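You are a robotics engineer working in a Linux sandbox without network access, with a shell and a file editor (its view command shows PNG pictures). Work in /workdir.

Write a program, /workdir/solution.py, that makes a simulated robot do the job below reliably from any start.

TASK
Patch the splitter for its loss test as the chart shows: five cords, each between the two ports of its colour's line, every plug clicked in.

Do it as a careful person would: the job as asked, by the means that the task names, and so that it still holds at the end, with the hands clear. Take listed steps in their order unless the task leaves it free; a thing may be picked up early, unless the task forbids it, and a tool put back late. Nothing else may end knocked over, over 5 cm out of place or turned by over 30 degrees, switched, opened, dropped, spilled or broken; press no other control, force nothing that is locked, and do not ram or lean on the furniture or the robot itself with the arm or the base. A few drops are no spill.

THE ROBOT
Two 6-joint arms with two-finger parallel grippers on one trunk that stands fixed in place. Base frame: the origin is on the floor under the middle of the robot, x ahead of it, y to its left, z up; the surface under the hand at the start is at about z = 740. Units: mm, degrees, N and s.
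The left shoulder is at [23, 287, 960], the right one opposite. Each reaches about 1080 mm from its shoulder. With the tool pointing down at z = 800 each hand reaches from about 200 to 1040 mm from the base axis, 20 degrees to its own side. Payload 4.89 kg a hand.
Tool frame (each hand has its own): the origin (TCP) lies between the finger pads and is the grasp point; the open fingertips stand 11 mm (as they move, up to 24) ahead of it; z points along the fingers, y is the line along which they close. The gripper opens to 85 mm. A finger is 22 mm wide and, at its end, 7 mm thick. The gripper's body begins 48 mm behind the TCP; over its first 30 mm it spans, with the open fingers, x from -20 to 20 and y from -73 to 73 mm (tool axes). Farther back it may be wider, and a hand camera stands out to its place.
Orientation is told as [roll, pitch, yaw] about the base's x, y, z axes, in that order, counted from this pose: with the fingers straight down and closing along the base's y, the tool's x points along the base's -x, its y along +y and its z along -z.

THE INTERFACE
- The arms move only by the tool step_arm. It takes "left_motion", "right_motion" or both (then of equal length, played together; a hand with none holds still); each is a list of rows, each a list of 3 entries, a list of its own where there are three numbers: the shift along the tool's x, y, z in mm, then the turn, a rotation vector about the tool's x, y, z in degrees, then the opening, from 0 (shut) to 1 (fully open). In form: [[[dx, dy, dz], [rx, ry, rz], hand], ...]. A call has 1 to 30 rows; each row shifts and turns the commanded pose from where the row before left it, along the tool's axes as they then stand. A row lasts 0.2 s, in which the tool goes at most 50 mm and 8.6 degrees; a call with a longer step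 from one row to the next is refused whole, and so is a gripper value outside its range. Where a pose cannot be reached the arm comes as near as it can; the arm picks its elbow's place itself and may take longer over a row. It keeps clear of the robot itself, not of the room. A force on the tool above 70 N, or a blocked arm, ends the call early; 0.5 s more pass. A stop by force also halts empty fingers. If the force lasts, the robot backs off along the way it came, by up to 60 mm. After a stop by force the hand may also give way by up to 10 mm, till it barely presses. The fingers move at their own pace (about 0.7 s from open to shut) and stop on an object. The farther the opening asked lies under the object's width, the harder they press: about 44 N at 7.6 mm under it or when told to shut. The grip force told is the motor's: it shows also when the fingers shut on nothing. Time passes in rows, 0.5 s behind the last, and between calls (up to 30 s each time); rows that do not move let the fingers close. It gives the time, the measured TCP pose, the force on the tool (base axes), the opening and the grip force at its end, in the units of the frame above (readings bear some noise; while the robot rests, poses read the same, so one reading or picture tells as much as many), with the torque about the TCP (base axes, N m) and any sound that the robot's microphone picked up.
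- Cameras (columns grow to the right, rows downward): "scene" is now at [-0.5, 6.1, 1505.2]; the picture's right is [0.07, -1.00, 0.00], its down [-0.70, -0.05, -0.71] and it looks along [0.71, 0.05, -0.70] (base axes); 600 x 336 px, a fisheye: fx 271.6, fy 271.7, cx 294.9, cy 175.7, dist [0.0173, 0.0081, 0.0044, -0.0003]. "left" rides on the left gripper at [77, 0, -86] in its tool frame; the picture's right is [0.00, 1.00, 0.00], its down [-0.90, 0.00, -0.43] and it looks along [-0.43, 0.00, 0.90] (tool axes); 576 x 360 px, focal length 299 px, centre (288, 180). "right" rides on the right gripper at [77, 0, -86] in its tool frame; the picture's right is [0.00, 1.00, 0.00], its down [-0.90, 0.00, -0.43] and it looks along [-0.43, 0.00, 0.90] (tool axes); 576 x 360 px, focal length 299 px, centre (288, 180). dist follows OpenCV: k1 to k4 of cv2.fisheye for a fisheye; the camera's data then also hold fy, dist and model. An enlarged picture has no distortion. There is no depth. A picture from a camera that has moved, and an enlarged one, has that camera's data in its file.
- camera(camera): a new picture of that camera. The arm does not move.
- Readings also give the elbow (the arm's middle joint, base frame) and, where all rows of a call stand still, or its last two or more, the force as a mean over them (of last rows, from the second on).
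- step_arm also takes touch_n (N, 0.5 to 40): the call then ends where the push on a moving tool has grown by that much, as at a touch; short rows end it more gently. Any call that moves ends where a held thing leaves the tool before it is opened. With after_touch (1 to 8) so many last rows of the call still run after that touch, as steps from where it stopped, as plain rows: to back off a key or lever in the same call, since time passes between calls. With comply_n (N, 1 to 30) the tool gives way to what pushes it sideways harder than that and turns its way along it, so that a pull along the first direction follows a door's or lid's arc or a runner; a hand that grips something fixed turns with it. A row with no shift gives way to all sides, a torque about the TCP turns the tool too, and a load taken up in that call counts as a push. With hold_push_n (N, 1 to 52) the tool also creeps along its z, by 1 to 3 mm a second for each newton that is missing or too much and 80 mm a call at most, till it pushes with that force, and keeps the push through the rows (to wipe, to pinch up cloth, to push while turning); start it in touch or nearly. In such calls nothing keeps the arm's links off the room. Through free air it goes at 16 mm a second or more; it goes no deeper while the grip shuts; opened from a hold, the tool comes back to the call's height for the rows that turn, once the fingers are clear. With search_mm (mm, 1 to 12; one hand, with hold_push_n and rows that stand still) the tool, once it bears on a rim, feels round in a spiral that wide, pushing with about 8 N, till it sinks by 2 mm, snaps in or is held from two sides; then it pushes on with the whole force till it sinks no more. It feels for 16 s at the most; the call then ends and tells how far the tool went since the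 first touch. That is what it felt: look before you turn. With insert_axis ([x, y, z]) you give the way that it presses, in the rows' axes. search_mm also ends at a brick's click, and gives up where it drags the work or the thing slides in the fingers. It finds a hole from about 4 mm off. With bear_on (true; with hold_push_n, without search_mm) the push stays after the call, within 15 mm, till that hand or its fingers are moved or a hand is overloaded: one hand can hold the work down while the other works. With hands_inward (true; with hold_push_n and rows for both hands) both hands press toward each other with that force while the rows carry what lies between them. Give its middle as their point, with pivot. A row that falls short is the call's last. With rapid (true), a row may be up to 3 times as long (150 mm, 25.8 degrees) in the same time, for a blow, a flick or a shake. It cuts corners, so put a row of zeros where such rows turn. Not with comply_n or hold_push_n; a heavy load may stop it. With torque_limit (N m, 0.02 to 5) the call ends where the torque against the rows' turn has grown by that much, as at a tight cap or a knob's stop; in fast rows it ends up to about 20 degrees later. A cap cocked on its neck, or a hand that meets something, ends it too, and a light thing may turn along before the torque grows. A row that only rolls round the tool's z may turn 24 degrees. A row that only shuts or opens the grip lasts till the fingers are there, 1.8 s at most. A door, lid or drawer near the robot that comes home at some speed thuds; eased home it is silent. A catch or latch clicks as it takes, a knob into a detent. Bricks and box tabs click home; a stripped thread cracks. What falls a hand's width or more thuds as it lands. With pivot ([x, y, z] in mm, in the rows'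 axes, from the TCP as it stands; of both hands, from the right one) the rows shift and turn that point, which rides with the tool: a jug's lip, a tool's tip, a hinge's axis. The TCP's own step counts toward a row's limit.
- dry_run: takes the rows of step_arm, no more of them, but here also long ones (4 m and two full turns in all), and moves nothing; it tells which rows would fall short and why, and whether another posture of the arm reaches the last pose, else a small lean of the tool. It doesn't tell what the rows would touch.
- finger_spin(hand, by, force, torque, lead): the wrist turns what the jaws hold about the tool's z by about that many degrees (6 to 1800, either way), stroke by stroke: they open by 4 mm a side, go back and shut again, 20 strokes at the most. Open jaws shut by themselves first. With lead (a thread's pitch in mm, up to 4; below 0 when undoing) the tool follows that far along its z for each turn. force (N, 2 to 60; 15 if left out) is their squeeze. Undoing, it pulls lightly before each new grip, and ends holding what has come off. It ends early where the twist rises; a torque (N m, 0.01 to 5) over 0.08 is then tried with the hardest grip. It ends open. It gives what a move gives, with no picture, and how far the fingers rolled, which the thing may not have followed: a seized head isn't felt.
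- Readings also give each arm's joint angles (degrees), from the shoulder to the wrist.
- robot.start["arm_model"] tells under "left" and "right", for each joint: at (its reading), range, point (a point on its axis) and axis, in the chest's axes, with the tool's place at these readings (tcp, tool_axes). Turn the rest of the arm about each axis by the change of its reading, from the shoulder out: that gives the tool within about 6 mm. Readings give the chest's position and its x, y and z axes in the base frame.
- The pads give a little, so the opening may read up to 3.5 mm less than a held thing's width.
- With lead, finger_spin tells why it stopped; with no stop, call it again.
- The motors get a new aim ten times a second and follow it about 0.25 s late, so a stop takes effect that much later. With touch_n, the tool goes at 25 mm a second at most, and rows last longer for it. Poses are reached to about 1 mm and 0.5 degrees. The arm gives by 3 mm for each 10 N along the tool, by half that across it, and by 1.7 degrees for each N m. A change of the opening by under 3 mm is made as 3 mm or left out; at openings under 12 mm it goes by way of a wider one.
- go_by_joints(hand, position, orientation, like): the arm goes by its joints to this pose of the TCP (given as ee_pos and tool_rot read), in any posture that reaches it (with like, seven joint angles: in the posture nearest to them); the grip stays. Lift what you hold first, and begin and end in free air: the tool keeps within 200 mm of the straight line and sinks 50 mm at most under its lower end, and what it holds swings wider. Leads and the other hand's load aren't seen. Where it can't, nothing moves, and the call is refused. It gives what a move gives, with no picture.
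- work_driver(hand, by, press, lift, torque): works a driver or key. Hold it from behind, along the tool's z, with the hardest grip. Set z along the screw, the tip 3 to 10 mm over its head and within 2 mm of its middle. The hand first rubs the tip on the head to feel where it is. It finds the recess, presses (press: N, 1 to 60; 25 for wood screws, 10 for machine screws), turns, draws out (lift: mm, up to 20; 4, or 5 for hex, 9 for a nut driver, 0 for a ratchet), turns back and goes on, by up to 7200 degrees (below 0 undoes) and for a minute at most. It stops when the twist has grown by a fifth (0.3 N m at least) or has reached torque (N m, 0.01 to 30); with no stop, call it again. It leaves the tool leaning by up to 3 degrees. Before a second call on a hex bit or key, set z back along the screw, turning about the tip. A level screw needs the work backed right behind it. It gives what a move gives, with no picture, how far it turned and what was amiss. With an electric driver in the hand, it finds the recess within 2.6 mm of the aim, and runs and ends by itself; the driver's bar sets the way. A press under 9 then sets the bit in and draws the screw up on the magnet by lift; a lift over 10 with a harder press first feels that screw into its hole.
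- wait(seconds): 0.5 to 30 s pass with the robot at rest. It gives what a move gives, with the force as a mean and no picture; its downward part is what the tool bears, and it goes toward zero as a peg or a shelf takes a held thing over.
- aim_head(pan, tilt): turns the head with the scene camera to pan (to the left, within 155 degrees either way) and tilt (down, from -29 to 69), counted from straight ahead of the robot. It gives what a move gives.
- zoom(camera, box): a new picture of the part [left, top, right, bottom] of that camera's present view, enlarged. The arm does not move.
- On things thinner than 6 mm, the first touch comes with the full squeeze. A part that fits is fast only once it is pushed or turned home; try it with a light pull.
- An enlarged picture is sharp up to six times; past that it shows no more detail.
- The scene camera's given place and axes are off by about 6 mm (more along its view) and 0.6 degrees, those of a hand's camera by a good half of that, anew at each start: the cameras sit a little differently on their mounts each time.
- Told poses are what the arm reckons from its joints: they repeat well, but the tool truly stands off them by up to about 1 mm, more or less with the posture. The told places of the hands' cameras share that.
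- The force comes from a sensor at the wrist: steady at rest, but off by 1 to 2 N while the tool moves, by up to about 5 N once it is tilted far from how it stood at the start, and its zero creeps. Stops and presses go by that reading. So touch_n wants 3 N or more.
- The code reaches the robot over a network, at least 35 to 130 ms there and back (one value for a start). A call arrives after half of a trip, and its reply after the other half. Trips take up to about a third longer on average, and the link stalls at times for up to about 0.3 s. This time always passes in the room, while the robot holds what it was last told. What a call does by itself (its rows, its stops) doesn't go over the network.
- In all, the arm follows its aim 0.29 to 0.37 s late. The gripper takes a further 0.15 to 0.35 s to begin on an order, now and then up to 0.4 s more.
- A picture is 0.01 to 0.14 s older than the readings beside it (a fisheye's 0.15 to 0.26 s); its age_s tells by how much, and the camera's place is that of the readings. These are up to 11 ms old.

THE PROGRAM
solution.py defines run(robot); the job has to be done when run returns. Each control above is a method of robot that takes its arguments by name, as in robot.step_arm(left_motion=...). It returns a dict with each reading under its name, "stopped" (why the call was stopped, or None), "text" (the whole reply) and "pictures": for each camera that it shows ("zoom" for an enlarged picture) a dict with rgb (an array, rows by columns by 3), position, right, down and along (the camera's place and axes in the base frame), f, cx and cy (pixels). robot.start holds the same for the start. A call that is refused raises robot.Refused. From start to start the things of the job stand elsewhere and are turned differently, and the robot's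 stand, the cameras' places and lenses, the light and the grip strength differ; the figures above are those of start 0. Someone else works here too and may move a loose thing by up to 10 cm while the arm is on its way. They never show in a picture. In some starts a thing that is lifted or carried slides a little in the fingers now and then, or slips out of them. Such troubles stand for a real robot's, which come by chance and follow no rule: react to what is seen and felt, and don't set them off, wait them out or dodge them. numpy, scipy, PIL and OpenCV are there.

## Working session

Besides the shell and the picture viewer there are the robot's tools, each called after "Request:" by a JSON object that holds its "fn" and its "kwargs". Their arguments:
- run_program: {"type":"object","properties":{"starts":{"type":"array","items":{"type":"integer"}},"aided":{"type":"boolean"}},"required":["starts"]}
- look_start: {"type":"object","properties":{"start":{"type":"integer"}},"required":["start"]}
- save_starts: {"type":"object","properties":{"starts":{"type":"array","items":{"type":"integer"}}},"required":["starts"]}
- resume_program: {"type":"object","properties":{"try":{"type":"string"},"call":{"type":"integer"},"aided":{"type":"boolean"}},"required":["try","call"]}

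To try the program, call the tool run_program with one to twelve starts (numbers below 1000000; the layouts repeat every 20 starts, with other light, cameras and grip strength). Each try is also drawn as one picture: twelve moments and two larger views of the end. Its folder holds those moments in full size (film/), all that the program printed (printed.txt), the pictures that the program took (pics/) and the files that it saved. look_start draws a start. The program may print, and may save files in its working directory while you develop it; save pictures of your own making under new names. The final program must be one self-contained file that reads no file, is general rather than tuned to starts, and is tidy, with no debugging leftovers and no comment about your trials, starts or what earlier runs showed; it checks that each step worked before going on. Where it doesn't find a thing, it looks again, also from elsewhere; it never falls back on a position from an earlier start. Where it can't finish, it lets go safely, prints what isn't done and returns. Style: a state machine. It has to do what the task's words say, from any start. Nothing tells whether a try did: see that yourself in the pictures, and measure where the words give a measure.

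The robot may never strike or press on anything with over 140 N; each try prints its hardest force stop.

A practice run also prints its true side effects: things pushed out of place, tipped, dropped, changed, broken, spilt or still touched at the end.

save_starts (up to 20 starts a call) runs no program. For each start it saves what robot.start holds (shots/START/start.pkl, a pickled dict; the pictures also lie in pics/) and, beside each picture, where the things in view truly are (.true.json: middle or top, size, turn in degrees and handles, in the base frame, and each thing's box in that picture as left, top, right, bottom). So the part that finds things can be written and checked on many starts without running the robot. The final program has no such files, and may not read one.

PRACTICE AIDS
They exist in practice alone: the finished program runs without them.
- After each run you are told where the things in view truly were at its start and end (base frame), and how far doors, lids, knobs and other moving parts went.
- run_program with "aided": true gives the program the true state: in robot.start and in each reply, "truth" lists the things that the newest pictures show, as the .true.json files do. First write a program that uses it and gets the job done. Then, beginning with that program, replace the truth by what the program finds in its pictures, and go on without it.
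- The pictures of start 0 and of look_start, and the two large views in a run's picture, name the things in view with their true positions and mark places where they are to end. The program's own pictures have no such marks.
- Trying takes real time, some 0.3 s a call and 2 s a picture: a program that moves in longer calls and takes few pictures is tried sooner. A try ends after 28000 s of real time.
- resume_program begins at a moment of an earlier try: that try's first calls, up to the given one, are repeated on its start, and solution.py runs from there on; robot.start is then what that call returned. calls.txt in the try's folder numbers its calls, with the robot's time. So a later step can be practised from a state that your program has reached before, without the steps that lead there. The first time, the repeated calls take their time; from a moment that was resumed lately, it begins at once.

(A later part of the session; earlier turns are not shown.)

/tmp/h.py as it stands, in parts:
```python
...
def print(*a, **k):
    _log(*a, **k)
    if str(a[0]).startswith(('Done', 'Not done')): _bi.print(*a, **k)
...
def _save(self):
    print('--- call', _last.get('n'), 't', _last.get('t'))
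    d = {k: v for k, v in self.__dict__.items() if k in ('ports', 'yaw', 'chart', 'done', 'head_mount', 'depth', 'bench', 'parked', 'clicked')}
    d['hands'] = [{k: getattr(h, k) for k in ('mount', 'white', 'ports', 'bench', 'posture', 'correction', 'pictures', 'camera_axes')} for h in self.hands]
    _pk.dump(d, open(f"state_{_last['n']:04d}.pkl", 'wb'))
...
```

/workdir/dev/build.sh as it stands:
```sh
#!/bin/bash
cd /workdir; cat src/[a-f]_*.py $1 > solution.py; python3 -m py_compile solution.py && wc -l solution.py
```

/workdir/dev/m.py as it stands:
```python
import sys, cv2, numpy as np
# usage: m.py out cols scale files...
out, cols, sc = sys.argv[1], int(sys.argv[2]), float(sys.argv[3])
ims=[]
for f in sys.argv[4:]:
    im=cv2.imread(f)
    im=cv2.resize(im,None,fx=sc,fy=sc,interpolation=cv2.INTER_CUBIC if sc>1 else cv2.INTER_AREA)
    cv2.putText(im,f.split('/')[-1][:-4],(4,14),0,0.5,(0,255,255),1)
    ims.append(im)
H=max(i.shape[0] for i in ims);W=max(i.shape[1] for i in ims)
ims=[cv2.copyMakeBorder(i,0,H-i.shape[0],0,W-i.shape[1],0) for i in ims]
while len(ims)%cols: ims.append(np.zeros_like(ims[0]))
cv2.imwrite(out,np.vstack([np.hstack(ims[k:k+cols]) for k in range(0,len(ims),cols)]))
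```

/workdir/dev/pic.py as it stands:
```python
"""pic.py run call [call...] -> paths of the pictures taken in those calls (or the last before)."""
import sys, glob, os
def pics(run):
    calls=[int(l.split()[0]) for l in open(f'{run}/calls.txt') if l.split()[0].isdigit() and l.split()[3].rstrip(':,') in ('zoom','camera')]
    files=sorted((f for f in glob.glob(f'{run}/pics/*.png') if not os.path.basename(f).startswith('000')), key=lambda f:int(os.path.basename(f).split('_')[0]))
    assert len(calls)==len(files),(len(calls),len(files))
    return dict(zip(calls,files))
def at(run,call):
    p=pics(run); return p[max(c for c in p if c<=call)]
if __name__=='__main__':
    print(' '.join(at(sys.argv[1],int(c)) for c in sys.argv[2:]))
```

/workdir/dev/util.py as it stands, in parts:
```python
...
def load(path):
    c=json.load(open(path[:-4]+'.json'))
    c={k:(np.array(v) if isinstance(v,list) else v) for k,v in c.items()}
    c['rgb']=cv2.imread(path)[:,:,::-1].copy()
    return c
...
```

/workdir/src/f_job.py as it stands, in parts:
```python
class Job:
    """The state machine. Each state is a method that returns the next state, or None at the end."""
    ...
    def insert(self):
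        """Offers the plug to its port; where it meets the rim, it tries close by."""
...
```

Request:
{"fn": "run_program", "kwargs": {"starts": [152,153,154,155,156,157,158,159,160,161,162,163], "aided": false}}

```text
start 152: the program ran to its end; ended at 1226 s after 520 calls; force stops 0; side effects: none; picture: runs/031_start152/film.png
truly, at the start (base frame, mm): yellow test cord middle [614.0, 175.0, 742.0]; yellow cord plug middle [732.0, 191.0, 744.0], turned -95.0 degrees; yellow cord plug middle [726.0, 139.0, 744.0], turned -95.0 degrees; blue test cord middle [531.0, 42.0, 742.0]; blue cord plug middle [650.0, 43.0, 744.0], turned -102.0 degrees; blue cord plug middle [639.0, -8.0, 744.0], turned -102.0 degrees; orange test cord middle [620.0, 252.0, 742.0]; orange cord plug middle [714.0, 319.0, 744.0], turned -67.0 degrees; orange cord plug middle [735.0, 271.0, 744.0], turned -67.0 degrees; green test cord middle [627.0, -98.0, 742.0]; green cord plug middle [742.0, -80.0, 744.0], turned -94.0 degrees; green cord plug middle [738.0, -132.0, 744.0], turned -94.0 degrees; brown test cord middle [645.0, 99.0, 742.0]; brown cord plug middle [762.0, 86.0, 744.0], turned -111.0 degrees; brown cord plug middle [742.0, 37.0, 744.0], turned -111.0 degrees
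truly, at the end (base frame, mm): yellow test cord middle [675.0, 182.0, 761.0]; yellow cord plug middle [782.0, 250.0, 788.0], turned -90.0 degrees; yellow cord plug middle [782.0, 122.0, 788.0], turned -90.0 degrees; blue test cord middle [682.0, -30.0, 762.0]; blue cord plug middle [782.0, 74.0, 788.0], turned -90.0 degrees; blue cord plug middle [782.0, -132.0, 788.0], turned -90.0 degrees; orange test cord middle [686.0, -65.0, 763.0]; orange cord plug middle [782.0, 42.0, 788.0], turned -90.0 degrees; orange cord plug middle [782.0, -164.0, 788.0], turned -90.0 degrees; green test cord middle [686.0, -91.0, 761.0]; green cord plug middle [782.0, -196.0, 788.0], turned -90.0 degrees; brown test cord middle [686.0, -124.0, 760.0]; brown cord plug middle [782.0, -22.0, 788.0], turned -90.0 degrees; brown cord plug middle [782.0, -228.0, 788.0], turned -90.0 degrees; teal sample bobbin middle [630.0, -525.0, 758.0], turned 180.0 degrees; white sample bobbin middle [630.0, -605.0, 758.0], turned 180.0 degrees
Chart: yellow LASER to IN, blue 1 to A, orange 2 to B, green 3 to C, brown 4 to D
The brown plug has clicked into D.
The brown plug has clicked into 4.
The green plug has clicked into C.
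The green plug has clicked into 3.
The blue plug has clicked into A.
The blue plug has clicked into 1.
The orange plug has clicked into B.
The orange plug has clicked into 2.
The yellow plug has clicked into IN.
The yellow plug has clicked into LASER.
Done: all five cords are patched.

start 153: the program ran to its end; ended at 1143 s after 495 calls; force stops 0; side effects: none; picture: runs/031_start153/film.png
truly, at the start (base frame, mm): yellow test cord middle [509.0, 30.0, 743.0]; yellow cord plug middle [624.0, 52.0, 744.0], turned -92.0 degrees; yellow cord plug middle [623.0, 0.0, 744.0], turned -92.0 degrees; blue test cord middle [569.0, -152.0, 742.0]; blue cord plug middle [688.0, -146.0, 744.0], turned -100.0 degrees; blue cord plug middle [679.0, -197.0, 744.0], turned -100.0 degrees; orange test cord middle [443.0, 109.0, 740.0]; orange cord plug middle [559.0, 103.0, 744.0], turned -106.0 degrees; orange cord plug middle [545.0, 53.0, 744.0], turned -106.0 degrees; green test cord middle [489.0, -267.0, 742.0]; green cord plug middle [598.0, -226.0, 744.0], turned -82.0 degrees; green cord plug middle [605.0, -277.0, 744.0], turned -82.0 degrees; brown test cord middle [589.0, 20.0, 742.0]; brown cord plug middle [701.0, -12.0, 744.0], turned -119.0 degrees; brown cord plug middle [676.0, -57.0, 744.0], turned -119.0 degrees; brown sample bobbin middle [665.0, -625.0, 758.0], turned -180.0 degrees
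truly, at the end (base frame, mm): yellow test cord middle [624.0, 84.0, 761.0]; yellow cord plug middle [732.0, 150.0, 788.0], turned -90.0 degrees; yellow cord plug middle [732.0, 22.0, 788.0], turned -90.0 degrees; blue test cord middle [632.0, -133.0, 762.0]; blue cord plug middle [732.0, -26.0, 788.0], turned -90.0 degrees; blue cord plug middle [732.0, -232.0, 788.0], turned -90.0 degrees; orange test cord middle [636.0, -169.0, 763.0]; orange cord plug middle [732.0, -58.0, 788.0], turned -90.0 degrees; orange cord plug middle [732.0, -264.0, 788.0], turned -90.0 degrees; green test cord middle [637.0, -187.0, 761.0]; green cord plug middle [732.0, -296.0, 788.0], turned -90.0 degrees; brown test cord middle [636.0, -224.0, 760.0]; brown cord plug middle [732.0, -122.0, 788.0], turned -90.0 degrees; brown cord plug middle [732.0, -328.0, 788.0], turned -90.0 degrees; folded blue t-shirt middle [506.0, 659.0, 788.0], turned -90.0 degrees; teal sample bobbin middle [580.0, -625.0, 758.0], turned -180.0 degrees
Chart: yellow LASER to IN, blue 1 to A, orange 2 to B, green 3 to C, brown 4 to D
The brown plug has clicked into D.
The brown plug has clicked into 4.
The green plug has clicked into C.
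The green plug has clicked into 3.
The orange plug has clicked into B.
The orange plug has clicked into 2.
The blue plug has clicked into A.
The blue plug has clicked into 1.
The yellow plug has clicked into IN.
The yellow plug has clicked into LASER.
Done: all five cords are patched.

start 154: the program ran to its end; ended at 1776 s after 763 calls; force stops 0; side effects: none; picture: runs/031_start154/film.png
truly, at the start (base frame, mm): yellow test cord middle [657.0, 78.0, 742.0]; yellow cord plug middle [730.0, 173.0, 744.0], turned -53.0 degrees; yellow cord plug middle [763.0, 131.0, 744.0], turned -52.0 degrees; blue test cord middle [614.0, -30.0, 742.0]; blue cord plug middle [733.0, -24.0, 744.0], turned -100.0 degrees; blue cord plug middle [724.0, -75.0, 744.0], turned -100.0 degrees; orange test cord middle [635.0, 266.0, 742.0]; orange cord plug middle [743.0, 307.0, 744.0], turned -82.0 degrees; orange cord plug middle [751.0, 256.0, 744.0], turned -82.0 degrees; green test cord middle [581.0, -143.0, 742.0]; green cord plug middle [692.0, -110.0, 744.0], turned -86.0 degrees; green cord plug middle [696.0, -161.0, 744.0], turned -86.0 degrees; brown test cord middle [652.0, 64.0, 744.0]; brown cord plug middle [767.0, 92.0, 744.0], turned -90.0 degrees; brown cord plug middle [764.0, 39.0, 744.0], turned -89.0 degrees
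truly, at the end (base frame, mm): yellow test cord middle [627.0, 174.0, 742.0]; yellow cord plug middle [768.0, 172.0, 745.0], turned 102.0 degrees; blue test cord middle [704.0, -310.0, 743.0]; blue cord plug middle [626.0, -148.0, 744.0], turned 9.0 degrees; blue cord plug middle [877.0, -362.0, 747.0], turned -99.0 degrees; orange test cord middle [735.0, -64.0, 763.0]; orange cord plug middle [832.0, 42.0, 788.0], turned -90.0 degrees; orange cord plug middle [831.0, -164.0, 788.0], turned -90.0 degrees; green test cord middle [708.0, -76.0, 751.0]; green cord plug middle [630.0, 69.0, 746.0], turned 5.0 degrees; brown test cord middle [735.0, -126.0, 761.0]; brown cord plug middle [832.0, -22.0, 788.0], turned -90.0 degrees; brown cord plug middle [832.0, -228.0, 788.0], turned -90.0 degrees; teal sample bobbin middle [680.0, -525.0, 758.0], turned 180.0 degrees; white sample bobbin middle [680.0, -605.0, 758.0], turned 180.0 degrees; brown sample bobbin middle [765.0, -525.0, 758.0], turned 180.0 degrees
Chart: yellow LASER to IN, blue 1 to A, orange 2 to B, green 3 to C, brown 4 to D
The brown plug has clicked into D.
The brown plug has clicked into 4.
The green plug has clicked into C.
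Setback: the green plug is not where it was seen
The orange plug has clicked into B.
The orange plug has clicked into 2.
Setback: the fingers have no room round the green plug or its cord
Setback: the yellow plug does not go into port IN
Setback: the fingers have no room round the green plug or its cord
Not done: yellow plug into LASER, yellow plug into IN, blue plug into 1, green plug into 3, blue plug into A

start 155: the program ran to its end; ended at 1200 s after 521 calls; force stops 0; side effects: none; picture: runs/031_start155/film.png
truly, at the start (base frame, mm): yellow test cord middle [640.0, 94.0, 742.0]; yellow cord plug middle [752.0, 137.0, 744.0], turned -82.0 degrees; yellow cord plug middle [759.0, 85.0, 744.0], turned -82.0 degrees; blue test cord middle [690.0, -105.0, 742.0]; blue cord plug middle [808.0, -94.0, 744.0], turned -97.0 degrees; blue cord plug middle [801.0, -146.0, 744.0], turned -97.0 degrees; orange test cord middle [673.0, 244.0, 742.0]; orange cord plug middle [786.0, 270.0, 744.0], turned -90.0 degrees; orange cord plug middle [786.0, 218.0, 744.0], turned -90.0 degrees; green test cord middle [590.0, -167.0, 742.0]; green cord plug middle [698.0, -124.0, 744.0], turned -81.0 degrees; green cord plug middle [706.0, -176.0, 744.0], turned -81.0 degrees; brown test cord middle [635.0, 2.0, 742.0]; brown cord plug middle [750.0, 19.0, 744.0], turned -94.0 degrees; brown cord plug middle [746.0, -33.0, 744.0], turned -94.0 degrees
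truly, at the end (base frame, mm): yellow test cord middle [725.0, 132.0, 760.0]; yellow cord plug middle [832.0, 200.0, 788.0], turned -90.0 degrees; yellow cord plug middle [832.0, 72.0, 788.0], turned -90.0 degrees; blue test cord middle [733.0, -83.0, 761.0]; blue cord plug middle [832.0, 24.0, 788.0], turned -90.0 degrees; blue cord plug middle [832.0, -182.0, 788.0], turned -90.0 degrees; orange test cord middle [736.0, -115.0, 763.0]; orange cord plug middle [832.0, -8.0, 788.0], turned -90.0 degrees; orange cord plug middle [832.0, -214.0, 788.0], turned -90.0 degrees; green test cord middle [736.0, -144.0, 761.0]; green cord plug middle [832.0, -40.0, 788.0], turned -90.0 degrees; green cord plug middle [832.0, -246.0, 788.0], turned -90.0 degrees; brown test cord middle [736.0, -174.0, 760.0]; brown cord plug middle [832.0, -72.0, 788.0], turned -90.0 degrees; brown cord plug middle [832.0, -278.0, 788.0], turned -90.0 degrees; teal sample bobbin middle [680.0, -575.0, 758.0], turned 180.0 degrees
Chart: yellow LASER to IN, blue 1 to A, orange 2 to B, green 3 to C, brown 4 to D
The brown plug has clicked into D.
The brown plug has clicked into 4.
The green plug has clicked into C.
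The green plug has clicked into 3.
The blue plug has clicked into A.
The blue plug has clicked into 1.
The orange plug has clicked into B.
The orange plug has clicked into 2.
The yellow plug has clicked into IN.
The yellow plug has clicked into LASER.
Done: all five cords are patched.

start 156: the program ran to its end; ended at 1183 s after 502 calls; force stops 0; side effects: none; picture: runs/031_start156/film.png
truly, at the start (base frame, mm): yellow test cord middle [668.0, 38.0, 742.0]; yellow cord plug middle [786.0, 47.0, 744.0], turned -98.0 degrees; yellow cord plug middle [779.0, -4.0, 744.0], turned -98.0 degrees; blue test cord middle [673.0, -135.0, 742.0]; blue cord plug middle [787.0, -129.0, 744.0], turned -103.0 degrees; blue cord plug middle [787.0, -183.0, 744.0], turned -102.0 degrees; orange test cord middle [605.0, 184.0, 742.0]; orange cord plug middle [721.0, 180.0, 744.0], turned -105.0 degrees; orange cord plug middle [707.0, 130.0, 744.0], turned -105.0 degrees; green test cord middle [551.0, -162.0, 741.0]; green cord plug middle [667.0, -170.0, 744.0], turned -103.0 degrees; green cord plug middle [654.0, -215.0, 744.0], turned -105.0 degrees; brown test cord middle [607.0, -78.0, 743.0]; brown cord plug middle [722.0, -52.0, 744.0], turned -90.0 degrees; brown cord plug middle [720.0, -103.0, 744.0], turned -90.0 degrees; teal sample bobbin middle [680.0, -625.0, 758.0], turned -180.0 degrees
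truly, at the end (base frame, mm): yellow test cord middle [724.0, 82.0, 760.0]; yellow cord plug middle [832.0, 150.0, 788.0], turned -90.0 degrees; blue test cord middle [732.0, -133.0, 763.0]; blue cord plug middle [832.0, -26.0, 788.0], turned -90.0 degrees; blue cord plug middle [832.0, -232.0, 788.0], turned -90.0 degrees; orange test cord middle [736.0, -162.0, 762.0]; orange cord plug middle [832.0, -58.0, 788.0], turned -90.0 degrees; orange cord plug middle [832.0, -264.0, 788.0], turned -90.0 degrees; green test cord middle [736.0, -193.0, 760.0]; green cord plug middle [832.0, -90.0, 788.0], turned -90.0 degrees; green cord plug middle [832.0, -296.0, 788.0], turned -90.0 degrees; brown test cord middle [736.0, -224.0, 760.0]; brown cord plug middle [832.0, -122.0, 788.0], turned -90.0 degrees; brown cord plug middle [832.0, -328.0, 788.0], turned -90.0 degrees; folded blue t-shirt middle [606.0, 659.0, 788.0], turned -90.0 degrees; folded blue t-shirt middle [612.0, 660.0, 769.0], turned -89.0 degrees
Chart: yellow LASER to IN, blue 1 to A, orange 2 to B, green 3 to C, brown 4 to D
The brown plug has clicked into D.
The brown plug has clicked into 4.
The green plug has clicked into C.
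The green plug has clicked into 3.
The orange plug has clicked into B.
The orange plug has clicked into 2.
The yellow plug has clicked into IN.
The yellow plug has clicked into LASER.
The blue plug has clicked into A.
The blue plug has clicked into 1.
Done: all five cords are patched.

start 157: the program ran to its end; ended at 1091 s after 477 calls; force stops 0; side effects: none; picture: runs/031_start157/film.png
truly, at the start (base frame, mm): yellow test cord middle [469.0, 84.0, 742.0]; yellow cord plug middle [575.0, 138.0, 744.0], turned -75.0 degrees; yellow cord plug middle [588.0, 88.0, 744.0], turned -75.0 degrees; blue test cord middle [497.0, -126.0, 742.0]; blue cord plug middle [612.0, -97.0, 744.0], turned -88.0 degrees; blue cord plug middle [613.0, -149.0, 744.0], turned -88.0 degrees; orange test cord middle [478.0, 207.0, 742.0]; orange cord plug middle [591.0, 235.0, 744.0], turned -89.0 degrees; orange cord plug middle [592.0, 183.0, 744.0], turned -89.0 degrees; green test cord middle [481.0, -305.0, 742.0]; green cord plug middle [561.0, -220.0, 744.0], turned -56.0 degrees; green cord plug middle [590.0, -264.0, 744.0], turned -56.0 degrees; brown test cord middle [500.0, -35.0, 742.0]; brown cord plug middle [607.0, 8.0, 744.0], turned -81.0 degrees; brown cord plug middle [616.0, -43.0, 744.0], turned -81.0 degrees; red sample bobbin middle [700.0, -575.0, 758.0], turned 180.0 degrees
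truly, at the end (base frame, mm): yellow test cord middle [575.0, 132.0, 760.0]; yellow cord plug middle [682.0, 200.0, 788.0], turned -90.0 degrees; yellow cord plug middle [682.0, 72.0, 788.0], turned -90.0 degrees; blue test cord middle [582.0, -84.0, 761.0]; blue cord plug middle [682.0, 24.0, 788.0], turned -90.0 degrees; blue cord plug middle [682.0, -182.0, 788.0], turned -90.0 degrees; orange test cord middle [586.0, -119.0, 762.0]; orange cord plug middle [682.0, -8.0, 788.0], turned -90.0 degrees; orange cord plug middle [682.0, -214.0, 788.0], turned -90.0 degrees; green test cord middle [587.0, -137.0, 761.0]; green cord plug middle [682.0, -40.0, 788.0], turned -90.0 degrees; green cord plug middle [682.0, -246.0, 788.0], turned -90.0 degrees; brown test cord middle [586.0, -175.0, 760.0]; brown cord plug middle [682.0, -72.0, 788.0], turned -90.0 degrees; brown cord plug middle [682.0, -278.0, 788.0], turned -90.0 degrees; teal sample bobbin middle [530.0, -575.0, 758.0], turned 180.0 degrees
Chart: yellow LASER to IN, blue 1 to A, orange 2 to B, green 3 to C, brown 4 to D
The brown plug has clicked into D.
The brown plug has clicked into 4.
The green plug has clicked into C.
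The green plug has clicked into 3.
The orange plug has clicked into B.
The orange plug has clicked into 2.
The blue plug has clicked into A.
The blue plug has clicked into 1.
The yellow plug has clicked into IN.
The yellow plug has clicked into LASER.
Done: all five cords are patched.

start 158: the program ran to its end; ended at 1388 s after 598 calls; force stops 0; side effects: none; picture: runs/031_start158/film.png
truly, at the start (base frame, mm): yellow test cord middle [589.0, 78.0, 742.0]; yellow cord plug middle [708.0, 69.0, 744.0], turned -107.0 degrees; yellow cord plug middle [692.0, 19.0, 744.0], turned -107.0 degrees; blue test cord middle [535.0, -54.0, 742.0]; blue cord plug middle [654.0, -66.0, 744.0], turned -108.0 degrees; blue cord plug middle [637.0, -116.0, 744.0], turned -108.0 degrees; orange test cord middle [643.0, 189.0, 742.0]; orange cord plug middle [746.0, 243.0, 744.0], turned -75.0 degrees; orange cord plug middle [759.0, 193.0, 744.0], turned -75.0 degrees; green test cord middle [599.0, -318.0, 742.0]; green cord plug middle [682.0, -237.0, 744.0], turned -58.0 degrees; green cord plug middle [709.0, -281.0, 744.0], turned -58.0 degrees; brown test cord middle [627.0, -47.0, 742.0]; brown cord plug middle [740.0, -26.0, 744.0], turned -92.0 degrees; brown cord plug middle [738.0, -78.0, 744.0], turned -92.0 degrees; teal sample bobbin middle [630.0, -625.0, 758.0], turned 180.0 degrees
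truly, at the end (base frame, mm): yellow test cord middle [675.0, 82.0, 760.0]; yellow cord plug middle [782.0, 150.0, 788.0], turned -90.0 degrees; yellow cord plug middle [782.0, 22.0, 788.0], turned -90.0 degrees; blue test cord middle [683.0, -125.0, 762.0]; blue cord plug middle [782.0, -26.0, 788.0], turned -90.0 degrees; blue cord plug middle [782.0, -232.0, 788.0], turned -90.0 degrees; orange test cord middle [686.0, -171.0, 763.0]; orange cord plug middle [782.0, -58.0, 788.0], turned -90.0 degrees; orange cord plug middle [782.0, -264.0, 788.0], turned -90.0 degrees; green test cord middle [688.0, -187.0, 759.0]; green cord plug middle [782.0, -90.0, 788.0], turned -90.0 degrees; green cord plug middle [782.0, -296.0, 788.0], turned -90.0 degrees; brown test cord middle [686.0, -225.0, 759.0]; brown cord plug middle [782.0, -122.0, 788.0], turned -90.0 degrees; brown cord plug middle [782.0, -328.0, 788.0], turned -90.0 degrees; folded blue t-shirt middle [556.0, 659.0, 788.0], turned -90.0 degrees
Chart: yellow LASER to IN, blue 1 to A, orange 2 to B, green 3 to C, brown 4 to D
Setback: the fingers did not get hold of the brown plug in port D
Setback: the brown plug was stuck in port D
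The brown plug has clicked into D.
The brown plug has clicked into 4.
The green plug has clicked into C.
The green plug has clicked into 3.
The blue plug has clicked into A.
The blue plug has clicked into 1.
The orange plug has clicked into B.
The orange plug has clicked into 2.
The yellow plug has clicked into IN.
The yellow plug has clicked into LASER.
Done: all five cords are patched.

start 159: the program ran to its end; ended at 1205 s after 529 calls; force stops 0; side effects: none; picture: runs/031_start159/film.png
truly, at the start (base frame, mm): yellow test cord middle [485.0, 22.0, 743.0]; yellow cord plug middle [611.0, 45.0, 744.0], turned -88.0 degrees; yellow cord plug middle [591.0, -4.0, 744.0], turned -92.0 degrees; blue test cord middle [523.0, -139.0, 742.0]; blue cord plug middle [642.0, -135.0, 744.0], turned -101.0 degrees; blue cord plug middle [632.0, -186.0, 744.0], turned -101.0 degrees; orange test cord middle [470.0, 197.0, 742.0]; orange cord plug middle [586.0, 188.0, 744.0], turned -107.0 degrees; orange cord plug middle [570.0, 138.0, 744.0], turned -107.0 degrees; green test cord middle [541.0, -373.0, 742.0]; green cord plug middle [634.0, -303.0, 744.0], turned -66.0 degrees; green cord plug middle [655.0, -350.0, 744.0], turned -66.0 degrees; brown test cord middle [511.0, -45.0, 743.0]; brown cord plug middle [625.0, -41.0, 744.0], turned -99.0 degrees; brown cord plug middle [619.0, -93.0, 744.0], turned -99.0 degrees; brown sample bobbin middle [615.0, -625.0, 758.0], turned -180.0 degrees
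truly, at the end (base frame, mm): yellow test cord middle [575.0, 81.0, 760.0]; yellow cord plug middle [682.0, 150.0, 788.0], turned -90.0 degrees; yellow cord plug middle [682.0, 22.0, 788.0], turned -90.0 degrees; blue test cord middle [582.0, -132.0, 762.0]; blue cord plug middle [682.0, -232.0, 787.0], turned -90.0 degrees; orange test cord middle [586.0, -161.0, 762.0]; orange cord plug middle [682.0, -58.0, 788.0], turned -90.0 degrees; orange cord plug middle [682.0, -264.0, 788.0], turned -90.0 degrees; green test cord middle [586.0, -194.0, 761.0]; green cord plug middle [682.0, -296.0, 788.0], turned -90.0 degrees; brown test cord middle [586.0, -224.0, 760.0]; brown cord plug middle [682.0, -122.0, 788.0], turned -90.0 degrees; brown cord plug middle [682.0, -328.0, 788.0], turned -90.0 degrees; teal sample bobbin middle [530.0, -625.0, 758.0], turned -180.0 degrees; folded blue t-shirt middle [456.0, 659.0, 788.0], turned -90.0 degrees; folded blue t-shirt middle [462.0, 660.0, 769.0], turned -89.0 degrees
Chart: yellow LASER to IN, blue 1 to A, orange 2 to B, green 3 to C, brown 4 to D
The brown plug has clicked into D.
The brown plug has clicked into 4.
The green plug has clicked into C.
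The green plug has clicked into 3.
The orange plug has clicked into B.
The orange plug has clicked into 2.
The blue plug has clicked into A.
The blue plug has clicked into 1.
The yellow plug has clicked into IN.
The yellow plug has clicked into LASER.
Done: all five cords are patched.

start 160: the program ran to its end; ended at 1155 s after 505 calls; force stops 0; side effects: none; picture: runs/031_start160/film.png
truly, at the start (base frame, mm): yellow test cord middle [622.0, 73.0, 742.0]; yellow cord plug middle [741.0, 79.0, 744.0], turned -100.0 degrees; yellow cord plug middle [732.0, 28.0, 744.0], turned -100.0 degrees; blue test cord middle [598.0, -169.0, 742.0]; blue cord plug middle [702.0, -111.0, 744.0], turned -72.0 degrees; blue cord plug middle [716.0, -161.0, 744.0], turned -73.0 degrees; orange test cord middle [672.0, 181.0, 742.0]; orange cord plug middle [787.0, 170.0, 744.0], turned -108.0 degrees; orange cord plug middle [771.0, 121.0, 744.0], turned -108.0 degrees; green test cord middle [687.0, -202.0, 742.0]; green cord plug middle [793.0, -150.0, 744.0], turned -81.0 degrees; green cord plug middle [802.0, -201.0, 744.0], turned -81.0 degrees; brown test cord middle [681.0, -107.0, 742.0]; brown cord plug middle [797.0, -96.0, 744.0], turned -70.0 degrees
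truly, at the end (base frame, mm): yellow test cord middle [725.0, 82.0, 760.0]; yellow cord plug middle [832.0, 150.0, 788.0], turned -90.0 degrees; blue test cord middle [733.0, -135.0, 763.0]; blue cord plug middle [832.0, -26.0, 788.0], turned -90.0 degrees; blue cord plug middle [832.0, -232.0, 788.0], turned -90.0 degrees; orange test cord middle [736.0, -158.0, 763.0]; orange cord plug middle [832.0, -58.0, 788.0], turned -90.0 degrees; orange cord plug middle [832.0, -264.0, 788.0], turned -90.0 degrees; green test cord middle [737.0, -196.0, 759.0]; green cord plug middle [832.0, -90.0, 788.0], turned -90.0 degrees; green cord plug middle [832.0, -296.0, 788.0], turned -90.0 degrees; brown test cord middle [736.0, -223.0, 760.0]; brown cord plug middle [832.0, -328.0, 788.0], turned -90.0 degrees; folded blue t-shirt middle [606.0, 659.0, 788.0], turned -90.0 degrees; folded blue t-shirt middle [612.0, 660.0, 769.0], turned -89.0 degrees; folded blue t-shirt middle [595.0, 663.0, 750.0], turned -91.0 degrees
Chart: yellow LASER to IN, blue 1 to A, orange 2 to B, green 3 to C, brown 4 to D
The brown plug has clicked into D.
The brown plug has clicked into 4.
The green plug has clicked into C.
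The green plug has clicked into 3.
The orange plug has clicked into B.
The orange plug has clicked into 2.
The blue plug has clicked into A.
The blue plug has clicked into 1.
The yellow plug has clicked into IN.
The yellow plug has clicked into LASER.
Done: all five cords are patched.

start 161: the program ran to its end; ended at 1096 s after 504 calls; force stops 0; side effects: none; picture: runs/031_start161/film.png
truly, at the start (base frame, mm): yellow test cord middle [427.0, 184.0, 742.0]; yellow cord plug middle [538.0, 227.0, 744.0], turned -82.0 degrees; yellow cord plug middle [546.0, 176.0, 744.0], turned -82.0 degrees; blue test cord middle [423.0, -41.0, 742.0]; blue cord plug middle [540.0, -10.0, 744.0], turned -90.0 degrees; blue cord plug middle [538.0, -62.0, 744.0], turned -89.0 degrees; orange test cord middle [470.0, 377.0, 742.0]; orange cord plug middle [586.0, 373.0, 744.0], turned -105.0 degrees; orange cord plug middle [573.0, 323.0, 744.0], turned -105.0 degrees; green test cord middle [465.0, -69.0, 743.0]; green cord plug middle [575.0, -104.0, 744.0], turned -120.0 degrees; green cord plug middle [550.0, -149.0, 744.0], turned -120.0 degrees; brown test cord middle [471.0, 84.0, 742.0]; brown cord plug middle [585.0, 106.0, 744.0], turned -92.0 degrees; brown cord plug middle [584.0, 54.0, 744.0], turned -92.0 degrees; patching chart middle [897.0, 20.0, 873.0], turned -91.0 degrees
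truly, at the end (base frame, mm): yellow test cord middle [525.0, 232.0, 760.0]; yellow cord plug middle [632.0, 300.0, 788.0], turned -90.0 degrees; yellow cord plug middle [632.0, 172.0, 788.0], turned -90.0 degrees; blue test cord middle [532.0, 16.0, 762.0]; blue cord plug middle [632.0, 124.0, 788.0], turned -90.0 degrees; blue cord plug middle [632.0, -82.0, 788.0], turned -90.0 degrees; orange test cord middle [536.0, -18.0, 763.0]; orange cord plug middle [632.0, 92.0, 788.0], turned -90.0 degrees; orange cord plug middle [632.0, -114.0, 788.0], turned -90.0 degrees; green test cord middle [538.0, -37.0, 762.0]; green cord plug middle [632.0, 60.0, 788.0], turned -90.0 degrees; green cord plug middle [632.0, -146.0, 788.0], turned -90.0 degrees; brown test cord middle [536.0, -74.0, 760.0]; brown cord plug middle [632.0, 28.0, 788.0], turned -90.0 degrees; brown cord plug middle [632.0, -178.0, 788.0], turned -90.0 degrees; teal sample bobbin middle [480.0, -475.0, 758.0], turned 180.0 degrees
Chart: yellow LASER to IN, blue 1 to A, orange 2 to B, green 3 to C, brown 4 to D
The brown plug has clicked into D.
The brown plug has clicked into 4.
The green plug has clicked into C.
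The green plug has clicked into 3.
The orange plug has clicked into B.
The orange plug has clicked into 2.
The blue plug has clicked into A.
The blue plug has clicked into 1.
The yellow plug has clicked into IN.
The yellow plug has clicked into LASER.
Done: all five cords are patched.

start 162: the program ran to its end; ended at 1164 s after 522 calls; force stops 0; side effects: none; picture: runs/031_start162/film.png
truly, at the start (base frame, mm): yellow test cord middle [550.0, 168.0, 742.0]; yellow cord plug middle [669.0, 166.0, 744.0], turned -104.0 degrees; yellow cord plug middle [657.0, 115.0, 744.0], turned -104.0 degrees; blue test cord middle [541.0, -50.0, 742.0]; blue cord plug middle [660.0, -58.0, 744.0], turned -106.0 degrees; blue cord plug middle [645.0, -108.0, 744.0], turned -106.0 degrees; orange test cord middle [551.0, 292.0, 742.0]; orange cord plug middle [664.0, 320.0, 744.0], turned -89.0 degrees; orange cord plug middle [665.0, 268.0, 744.0], turned -89.0 degrees; green test cord middle [545.0, -217.0, 742.0]; green cord plug middle [657.0, -184.0, 744.0], turned -86.0 degrees; green cord plug middle [660.0, -236.0, 744.0], turned -86.0 degrees; brown test cord middle [574.0, -21.0, 743.0]; brown cord plug middle [674.0, 36.0, 744.0], turned -74.0 degrees; brown cord plug middle [690.0, -14.0, 744.0], turned -74.0 degrees; teal sample bobbin middle [580.0, -525.0, 758.0], turned 180.0 degrees
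truly, at the end (base frame, mm): yellow test cord middle [625.0, 182.0, 760.0]; yellow cord plug middle [732.0, 250.0, 788.0], turned -90.0 degrees; yellow cord plug middle [732.0, 122.0, 788.0], turned -90.0 degrees; blue test cord middle [632.0, -30.0, 761.0]; blue cord plug middle [732.0, 74.0, 788.0], turned -90.0 degrees; blue cord plug middle [732.0, -132.0, 788.0], turned -90.0 degrees; orange test cord middle [636.0, -64.0, 763.0]; orange cord plug middle [732.0, 42.0, 788.0], turned -90.0 degrees; orange cord plug middle [732.0, -164.0, 788.0], turned -90.0 degrees; green test cord middle [636.0, -90.0, 760.0]; green cord plug middle [732.0, 10.0, 788.0], turned -90.0 degrees; green cord plug middle [732.0, -196.0, 788.0], turned -90.0 degrees; brown test cord middle [636.0, -124.0, 759.0]; brown cord plug middle [732.0, -22.0, 788.0], turned -90.0 degrees; brown cord plug middle [732.0, -228.0, 788.0], turned -90.0 degrees; teal sample bobbin middle [580.0, -525.0, 758.0], turned 180.0 degrees
Chart: yellow LASER to IN, blue 1 to A, orange 2 to B, green 3 to C, brown 4 to D
The brown plug has clicked into D.
The brown plug has clicked into 4.
The green plug has clicked into C.
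The green plug has clicked into 3.
The blue plug has clicked into A.
The blue plug has clicked into 1.
The orange plug has clicked into B.
The orange plug has clicked into 2.
The yellow plug has clicked into IN.
The yellow plug has clicked into LASER.
Done: all five cords are patched.

start 163: the program ran to its end; ended at 1111 s after 498 calls; force stops 0; side effects: none; picture: runs/031_start163/film.png
truly, at the start (base frame, mm): yellow test cord middle [678.0, 105.0, 742.0]; yellow cord plug middle [790.0, 145.0, 744.0], turned -83.0 degrees; yellow cord plug middle [796.0, 94.0, 744.0], turned -83.0 degrees; blue test cord middle [624.0, -90.0, 742.0]; blue cord plug middle [742.0, -106.0, 744.0], turned -110.0 degrees; blue cord plug middle [724.0, -155.0, 744.0], turned -110.0 degrees; orange test cord middle [572.0, 56.0, 743.0]; orange cord plug middle [681.0, 99.0, 744.0], turned -78.0 degrees; orange cord plug middle [687.0, 48.0, 744.0], turned -79.0 degrees; green test cord middle [633.0, -180.0, 742.0]; green cord plug middle [742.0, -221.0, 744.0], turned -123.0 degrees; green cord plug middle [713.0, -264.0, 744.0], turned -123.0 degrees; brown test cord middle [639.0, 6.0, 742.0]; brown cord plug middle [755.0, 3.0, 744.0], turned -104.0 degrees; brown cord plug middle [742.0, -47.0, 744.0], turned -104.0 degrees; teal sample bobbin middle [680.0, -575.0, 758.0], turned 180.0 degrees
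truly, at the end (base frame, mm): yellow test cord middle [725.0, 131.0, 760.0]; yellow cord plug middle [832.0, 200.0, 788.0], turned -90.0 degrees; yellow cord plug middle [832.0, 72.0, 788.0], turned -90.0 degrees; blue test cord middle [732.0, -83.0, 762.0]; blue cord plug middle [832.0, 24.0, 788.0], turned -90.0 degrees; blue cord plug middle [832.0, -182.0, 788.0], turned -90.0 degrees; orange test cord middle [736.0, -119.0, 763.0]; orange cord plug middle [832.0, -8.0, 788.0], turned -90.0 degrees; orange cord plug middle [832.0, -214.0, 788.0], turned -90.0 degrees; green test cord middle [737.0, -139.0, 761.0]; green cord plug middle [832.0, -246.0, 788.0], turned -90.0 degrees; brown test cord middle [736.0, -174.0, 760.0]; brown cord plug middle [832.0, -72.0, 788.0], turned -90.0 degrees; brown cord plug middle [832.0, -278.0, 788.0], turned -90.0 degrees; teal sample bobbin middle [680.0, -575.0, 758.0], turned 180.0 degrees; folded blue t-shirt middle [606.0, 709.0, 788.0], turned -90.0 degrees
Chart: yellow LASER to IN, blue 1 to A, orange 2 to B, green 3 to C, brown 4 to D
The brown plug has clicked into D.
The brown plug has clicked into 4.
The green plug has clicked into C.
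The green plug has clicked into 3.
The orange plug has clicked into B.
The orange plug has clicked into 2.
The blue plug has clicked into A.
The blue plug has clicked into 1.
The yellow plug has clicked into IN.
The yellow plug has clicked into LASER.
Done: all five cords are patched.
```

```bash
cd /workdir; python - <<'E'
import sys,json; sys.path.insert(0,'dev')
from pic import pics
p=pics('runs/031_start154')
out=[]
for c,f in p.items():
    j=json.load(open(f[:-3]+'json'))
    pos=j.get('position') or j.get('camera',{}).get('position')
    out.append(f"{c}:{f.split('/')[-1][:3]}{'H' if pos[2]>1400 else ''}")
print(' '.join(out))
E
```

```text
4:005H 5:006H 6:007H 7:008H 9:010 11:013 13:015 15:017 18:021 20:023 22:025 27:032 29:035 31:037 33:040 36:043 38:046 40:048 42:050 46:056H 47:057H 48:058H 59:075H 60:076H 61:077H 63:079 65:082 84:107H 85:108H 86:109H 88:112 90:114 111:139H 112:140H 113:141H 115:144 117:146 126:155 133:165 151:185H 152:186H 153:187H 155:189 157:191 175:211H 176:212H 177:213H 179:215 181:217 199:237H 200:238H 201:239H 203:241 205:243 214:252 217:256 234:274H 235:275H 236:276H 238:278 240:280 249:289 256:298 275:318H 276:319H 277:320H 279:322 282:325H 283:326H 284:327H 286:329 288:331 291:335 293:337 296:340 298:342 318:364H 319:365H 320:366H 322:368 324:370 327:373 329:375 332:378 334:380 341:388 348:396 368:416H 369:417H 370:418H 372:421 374:423 391:440H 392:441H 393:442H 395:445 397:447 414:464H 415:465H 416:466H 418:469 420:471 430:481 433:484 454:506H 455:507H 456:508H 458:510 461:513 480:533H 481:534H 482:535H 484:537 486:539 501:555H 502:556H 503:557H 505:559 507:561 522:576H 523:577H 524:578H 526:581 528:583 544:599H 545:600H 546:601H 548:603 550:605 565:621H 566:622H 567:623H 569:625 571:627 586:643H 587:644H 588:645H 590:647 592:649 607:664H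 608:665H 609:666H 611:668 613:670 629:687H 630:688H 631:689H 633:691 635:693 651:709H 652:710H 653:711H 655:714 657:716 675:734H 676:735H 677:736H 679:738 681:740 683:742 685:744 688:747H 689:748H 690:749H 692:751 694:753 704:764 711:771 726:786 738:799 740:801 743:804 745:806 747:808 749:810H 750:811H 751:812H 753:814 755:816 757:818 759:820
```

```bash
cd /workdir && P=runs/031_start154/pics; python dev/m.py /tmp/v.png 3 0.7 $P/275_zoom.png $P/319_zoom.png $P/322_zoom.png $P/326_zoom.png $P/365_zoom.png $P/417_zoom.png $P/507_zoom.png $P/534_zoom.png $P/556_zoom.png
```

```text
(no output)
```

View /tmp/v.png

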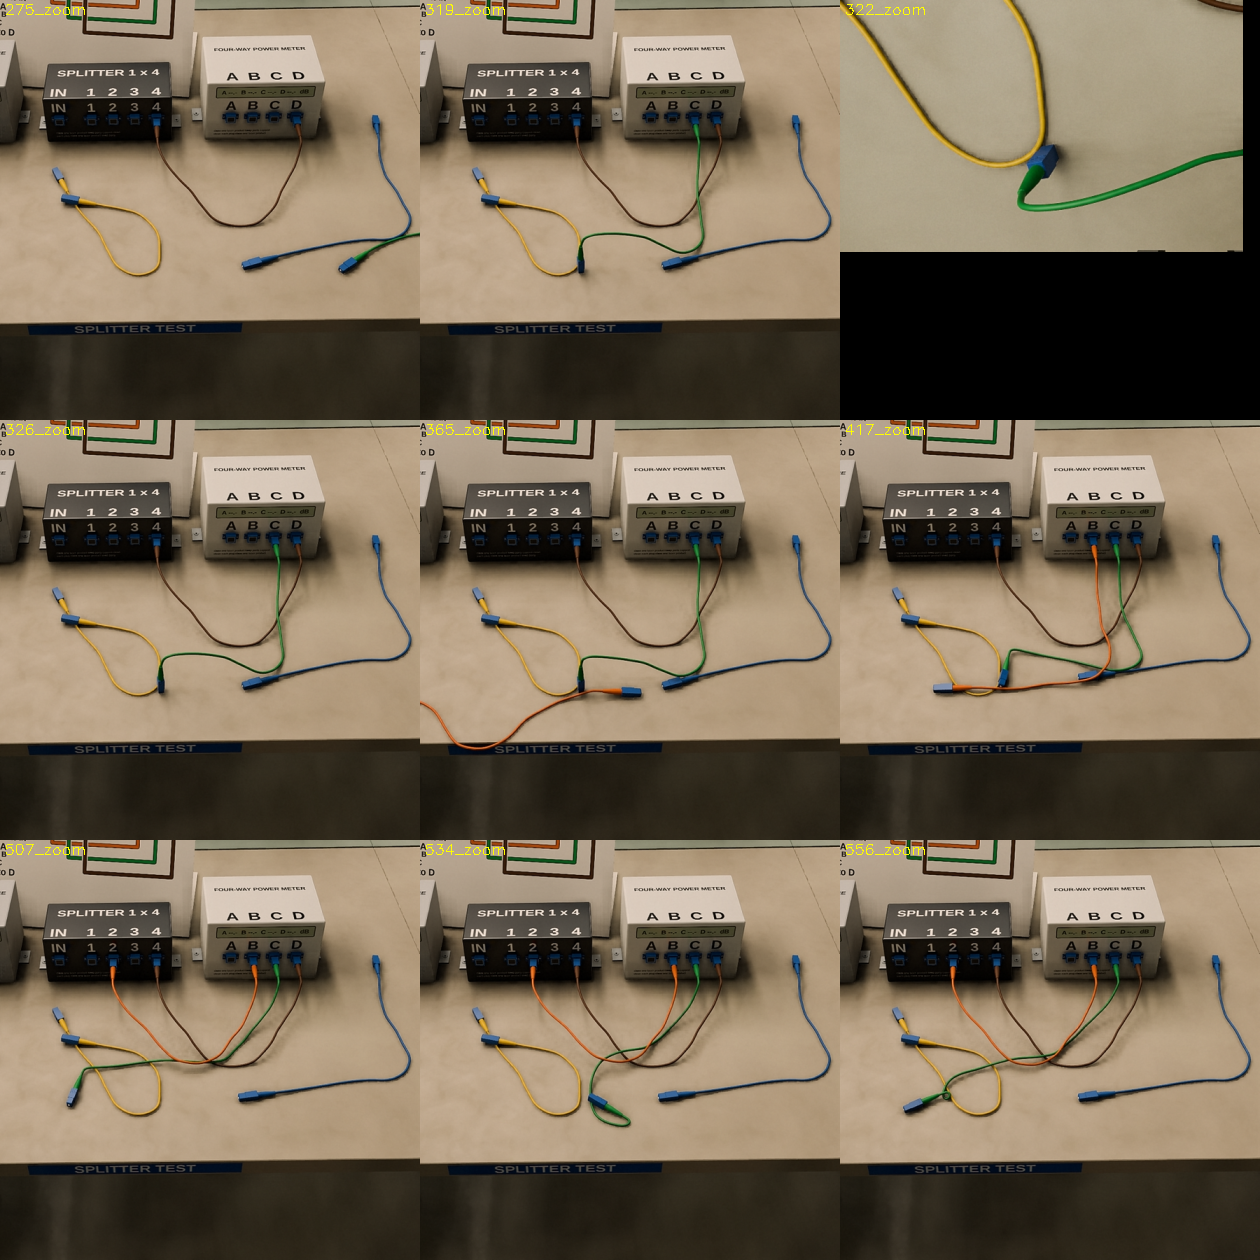

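```bash
cd /workdir && P=runs/031_start154/pics; python dev/m.py /tmp/v.png 4 0.55 $P/421_zoom.png $P/423_zoom.png $P/445_zoom.png $P/447_zoom.png $P/510_zoom.png $P/513_zoom.png $P/537_zoom.png $P/539_zoom.png $P/559_zoom.png $P/561_zoom.png $P/581_zoom.png $P/583_zoom.png $P/603_zoom.png $P/605_zoom.png $P/625_zoom.png $P/627_zoom.png $P/647_zoom.png $P/649_zoom.png $P/668_zoom.png $P/670_zoom.png $P/691_zoom.png $P/693_zoom.png $P/714_zoom.png $P/716_zoom.png
```

```text
(no output)
```

View /tmp/v.png

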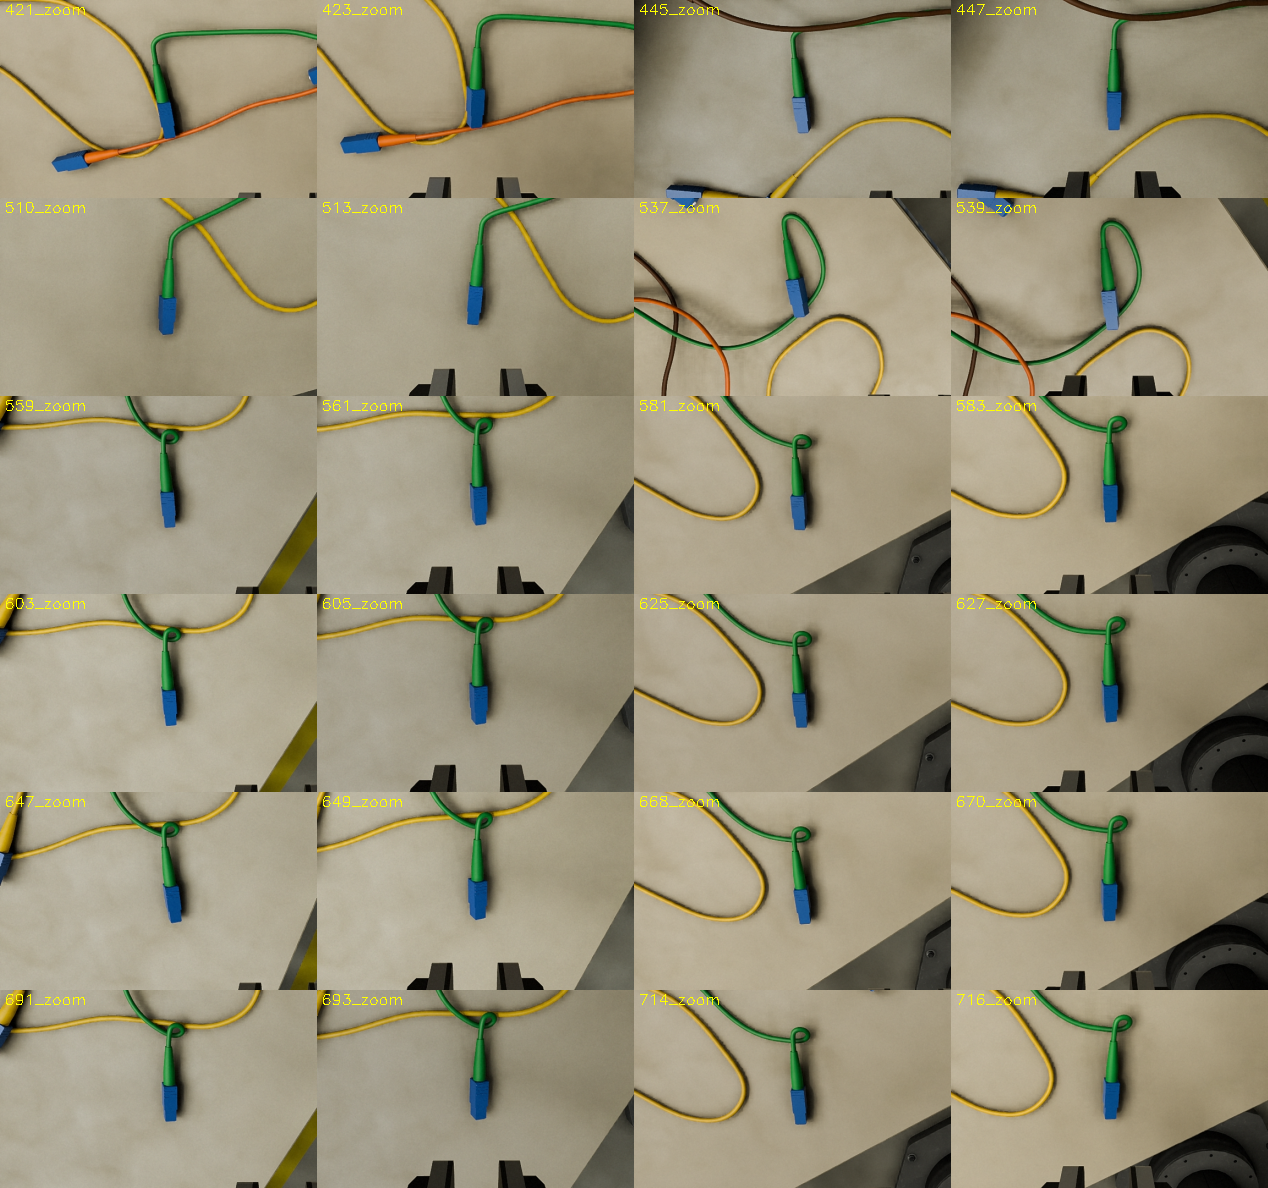

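```bash
cd /workdir && tail -n +1 dev/exp3.py | tail -20; cat dev/hook.py > /tmp/h.py; cat >> /tmp/h.py <<'E'
def _stop(s):
    _save(s); return None
Job.look = _stop
E
dev/build.sh /tmp/h.py
```

```text
_RESUME='/workdir/runs/023_start65/state_0485.pkl'; _BASE=485
def _PREP(job):
    job.hand = job.hands[0]; job.clicked = set(job.done)
    orig = job.finish; n = [0]
    def finish():
        n[0] += 1
        if n[0] > 1: return orig()
        print('TEST draw out'); job.done.discard(4); job.clicked.discard(4); job.pressed_again.add(4)
        so = globals()['standing_out']; cnt = [0]
        def fake(v, home):
            if home.colour == 'green' and not cnt[0]: cnt[0] = 1; return 1.5
            return so(v, home)
        globals()['standing_out'] = fake
        return job.verify
    job.finish = finish
1734 solution.py
```

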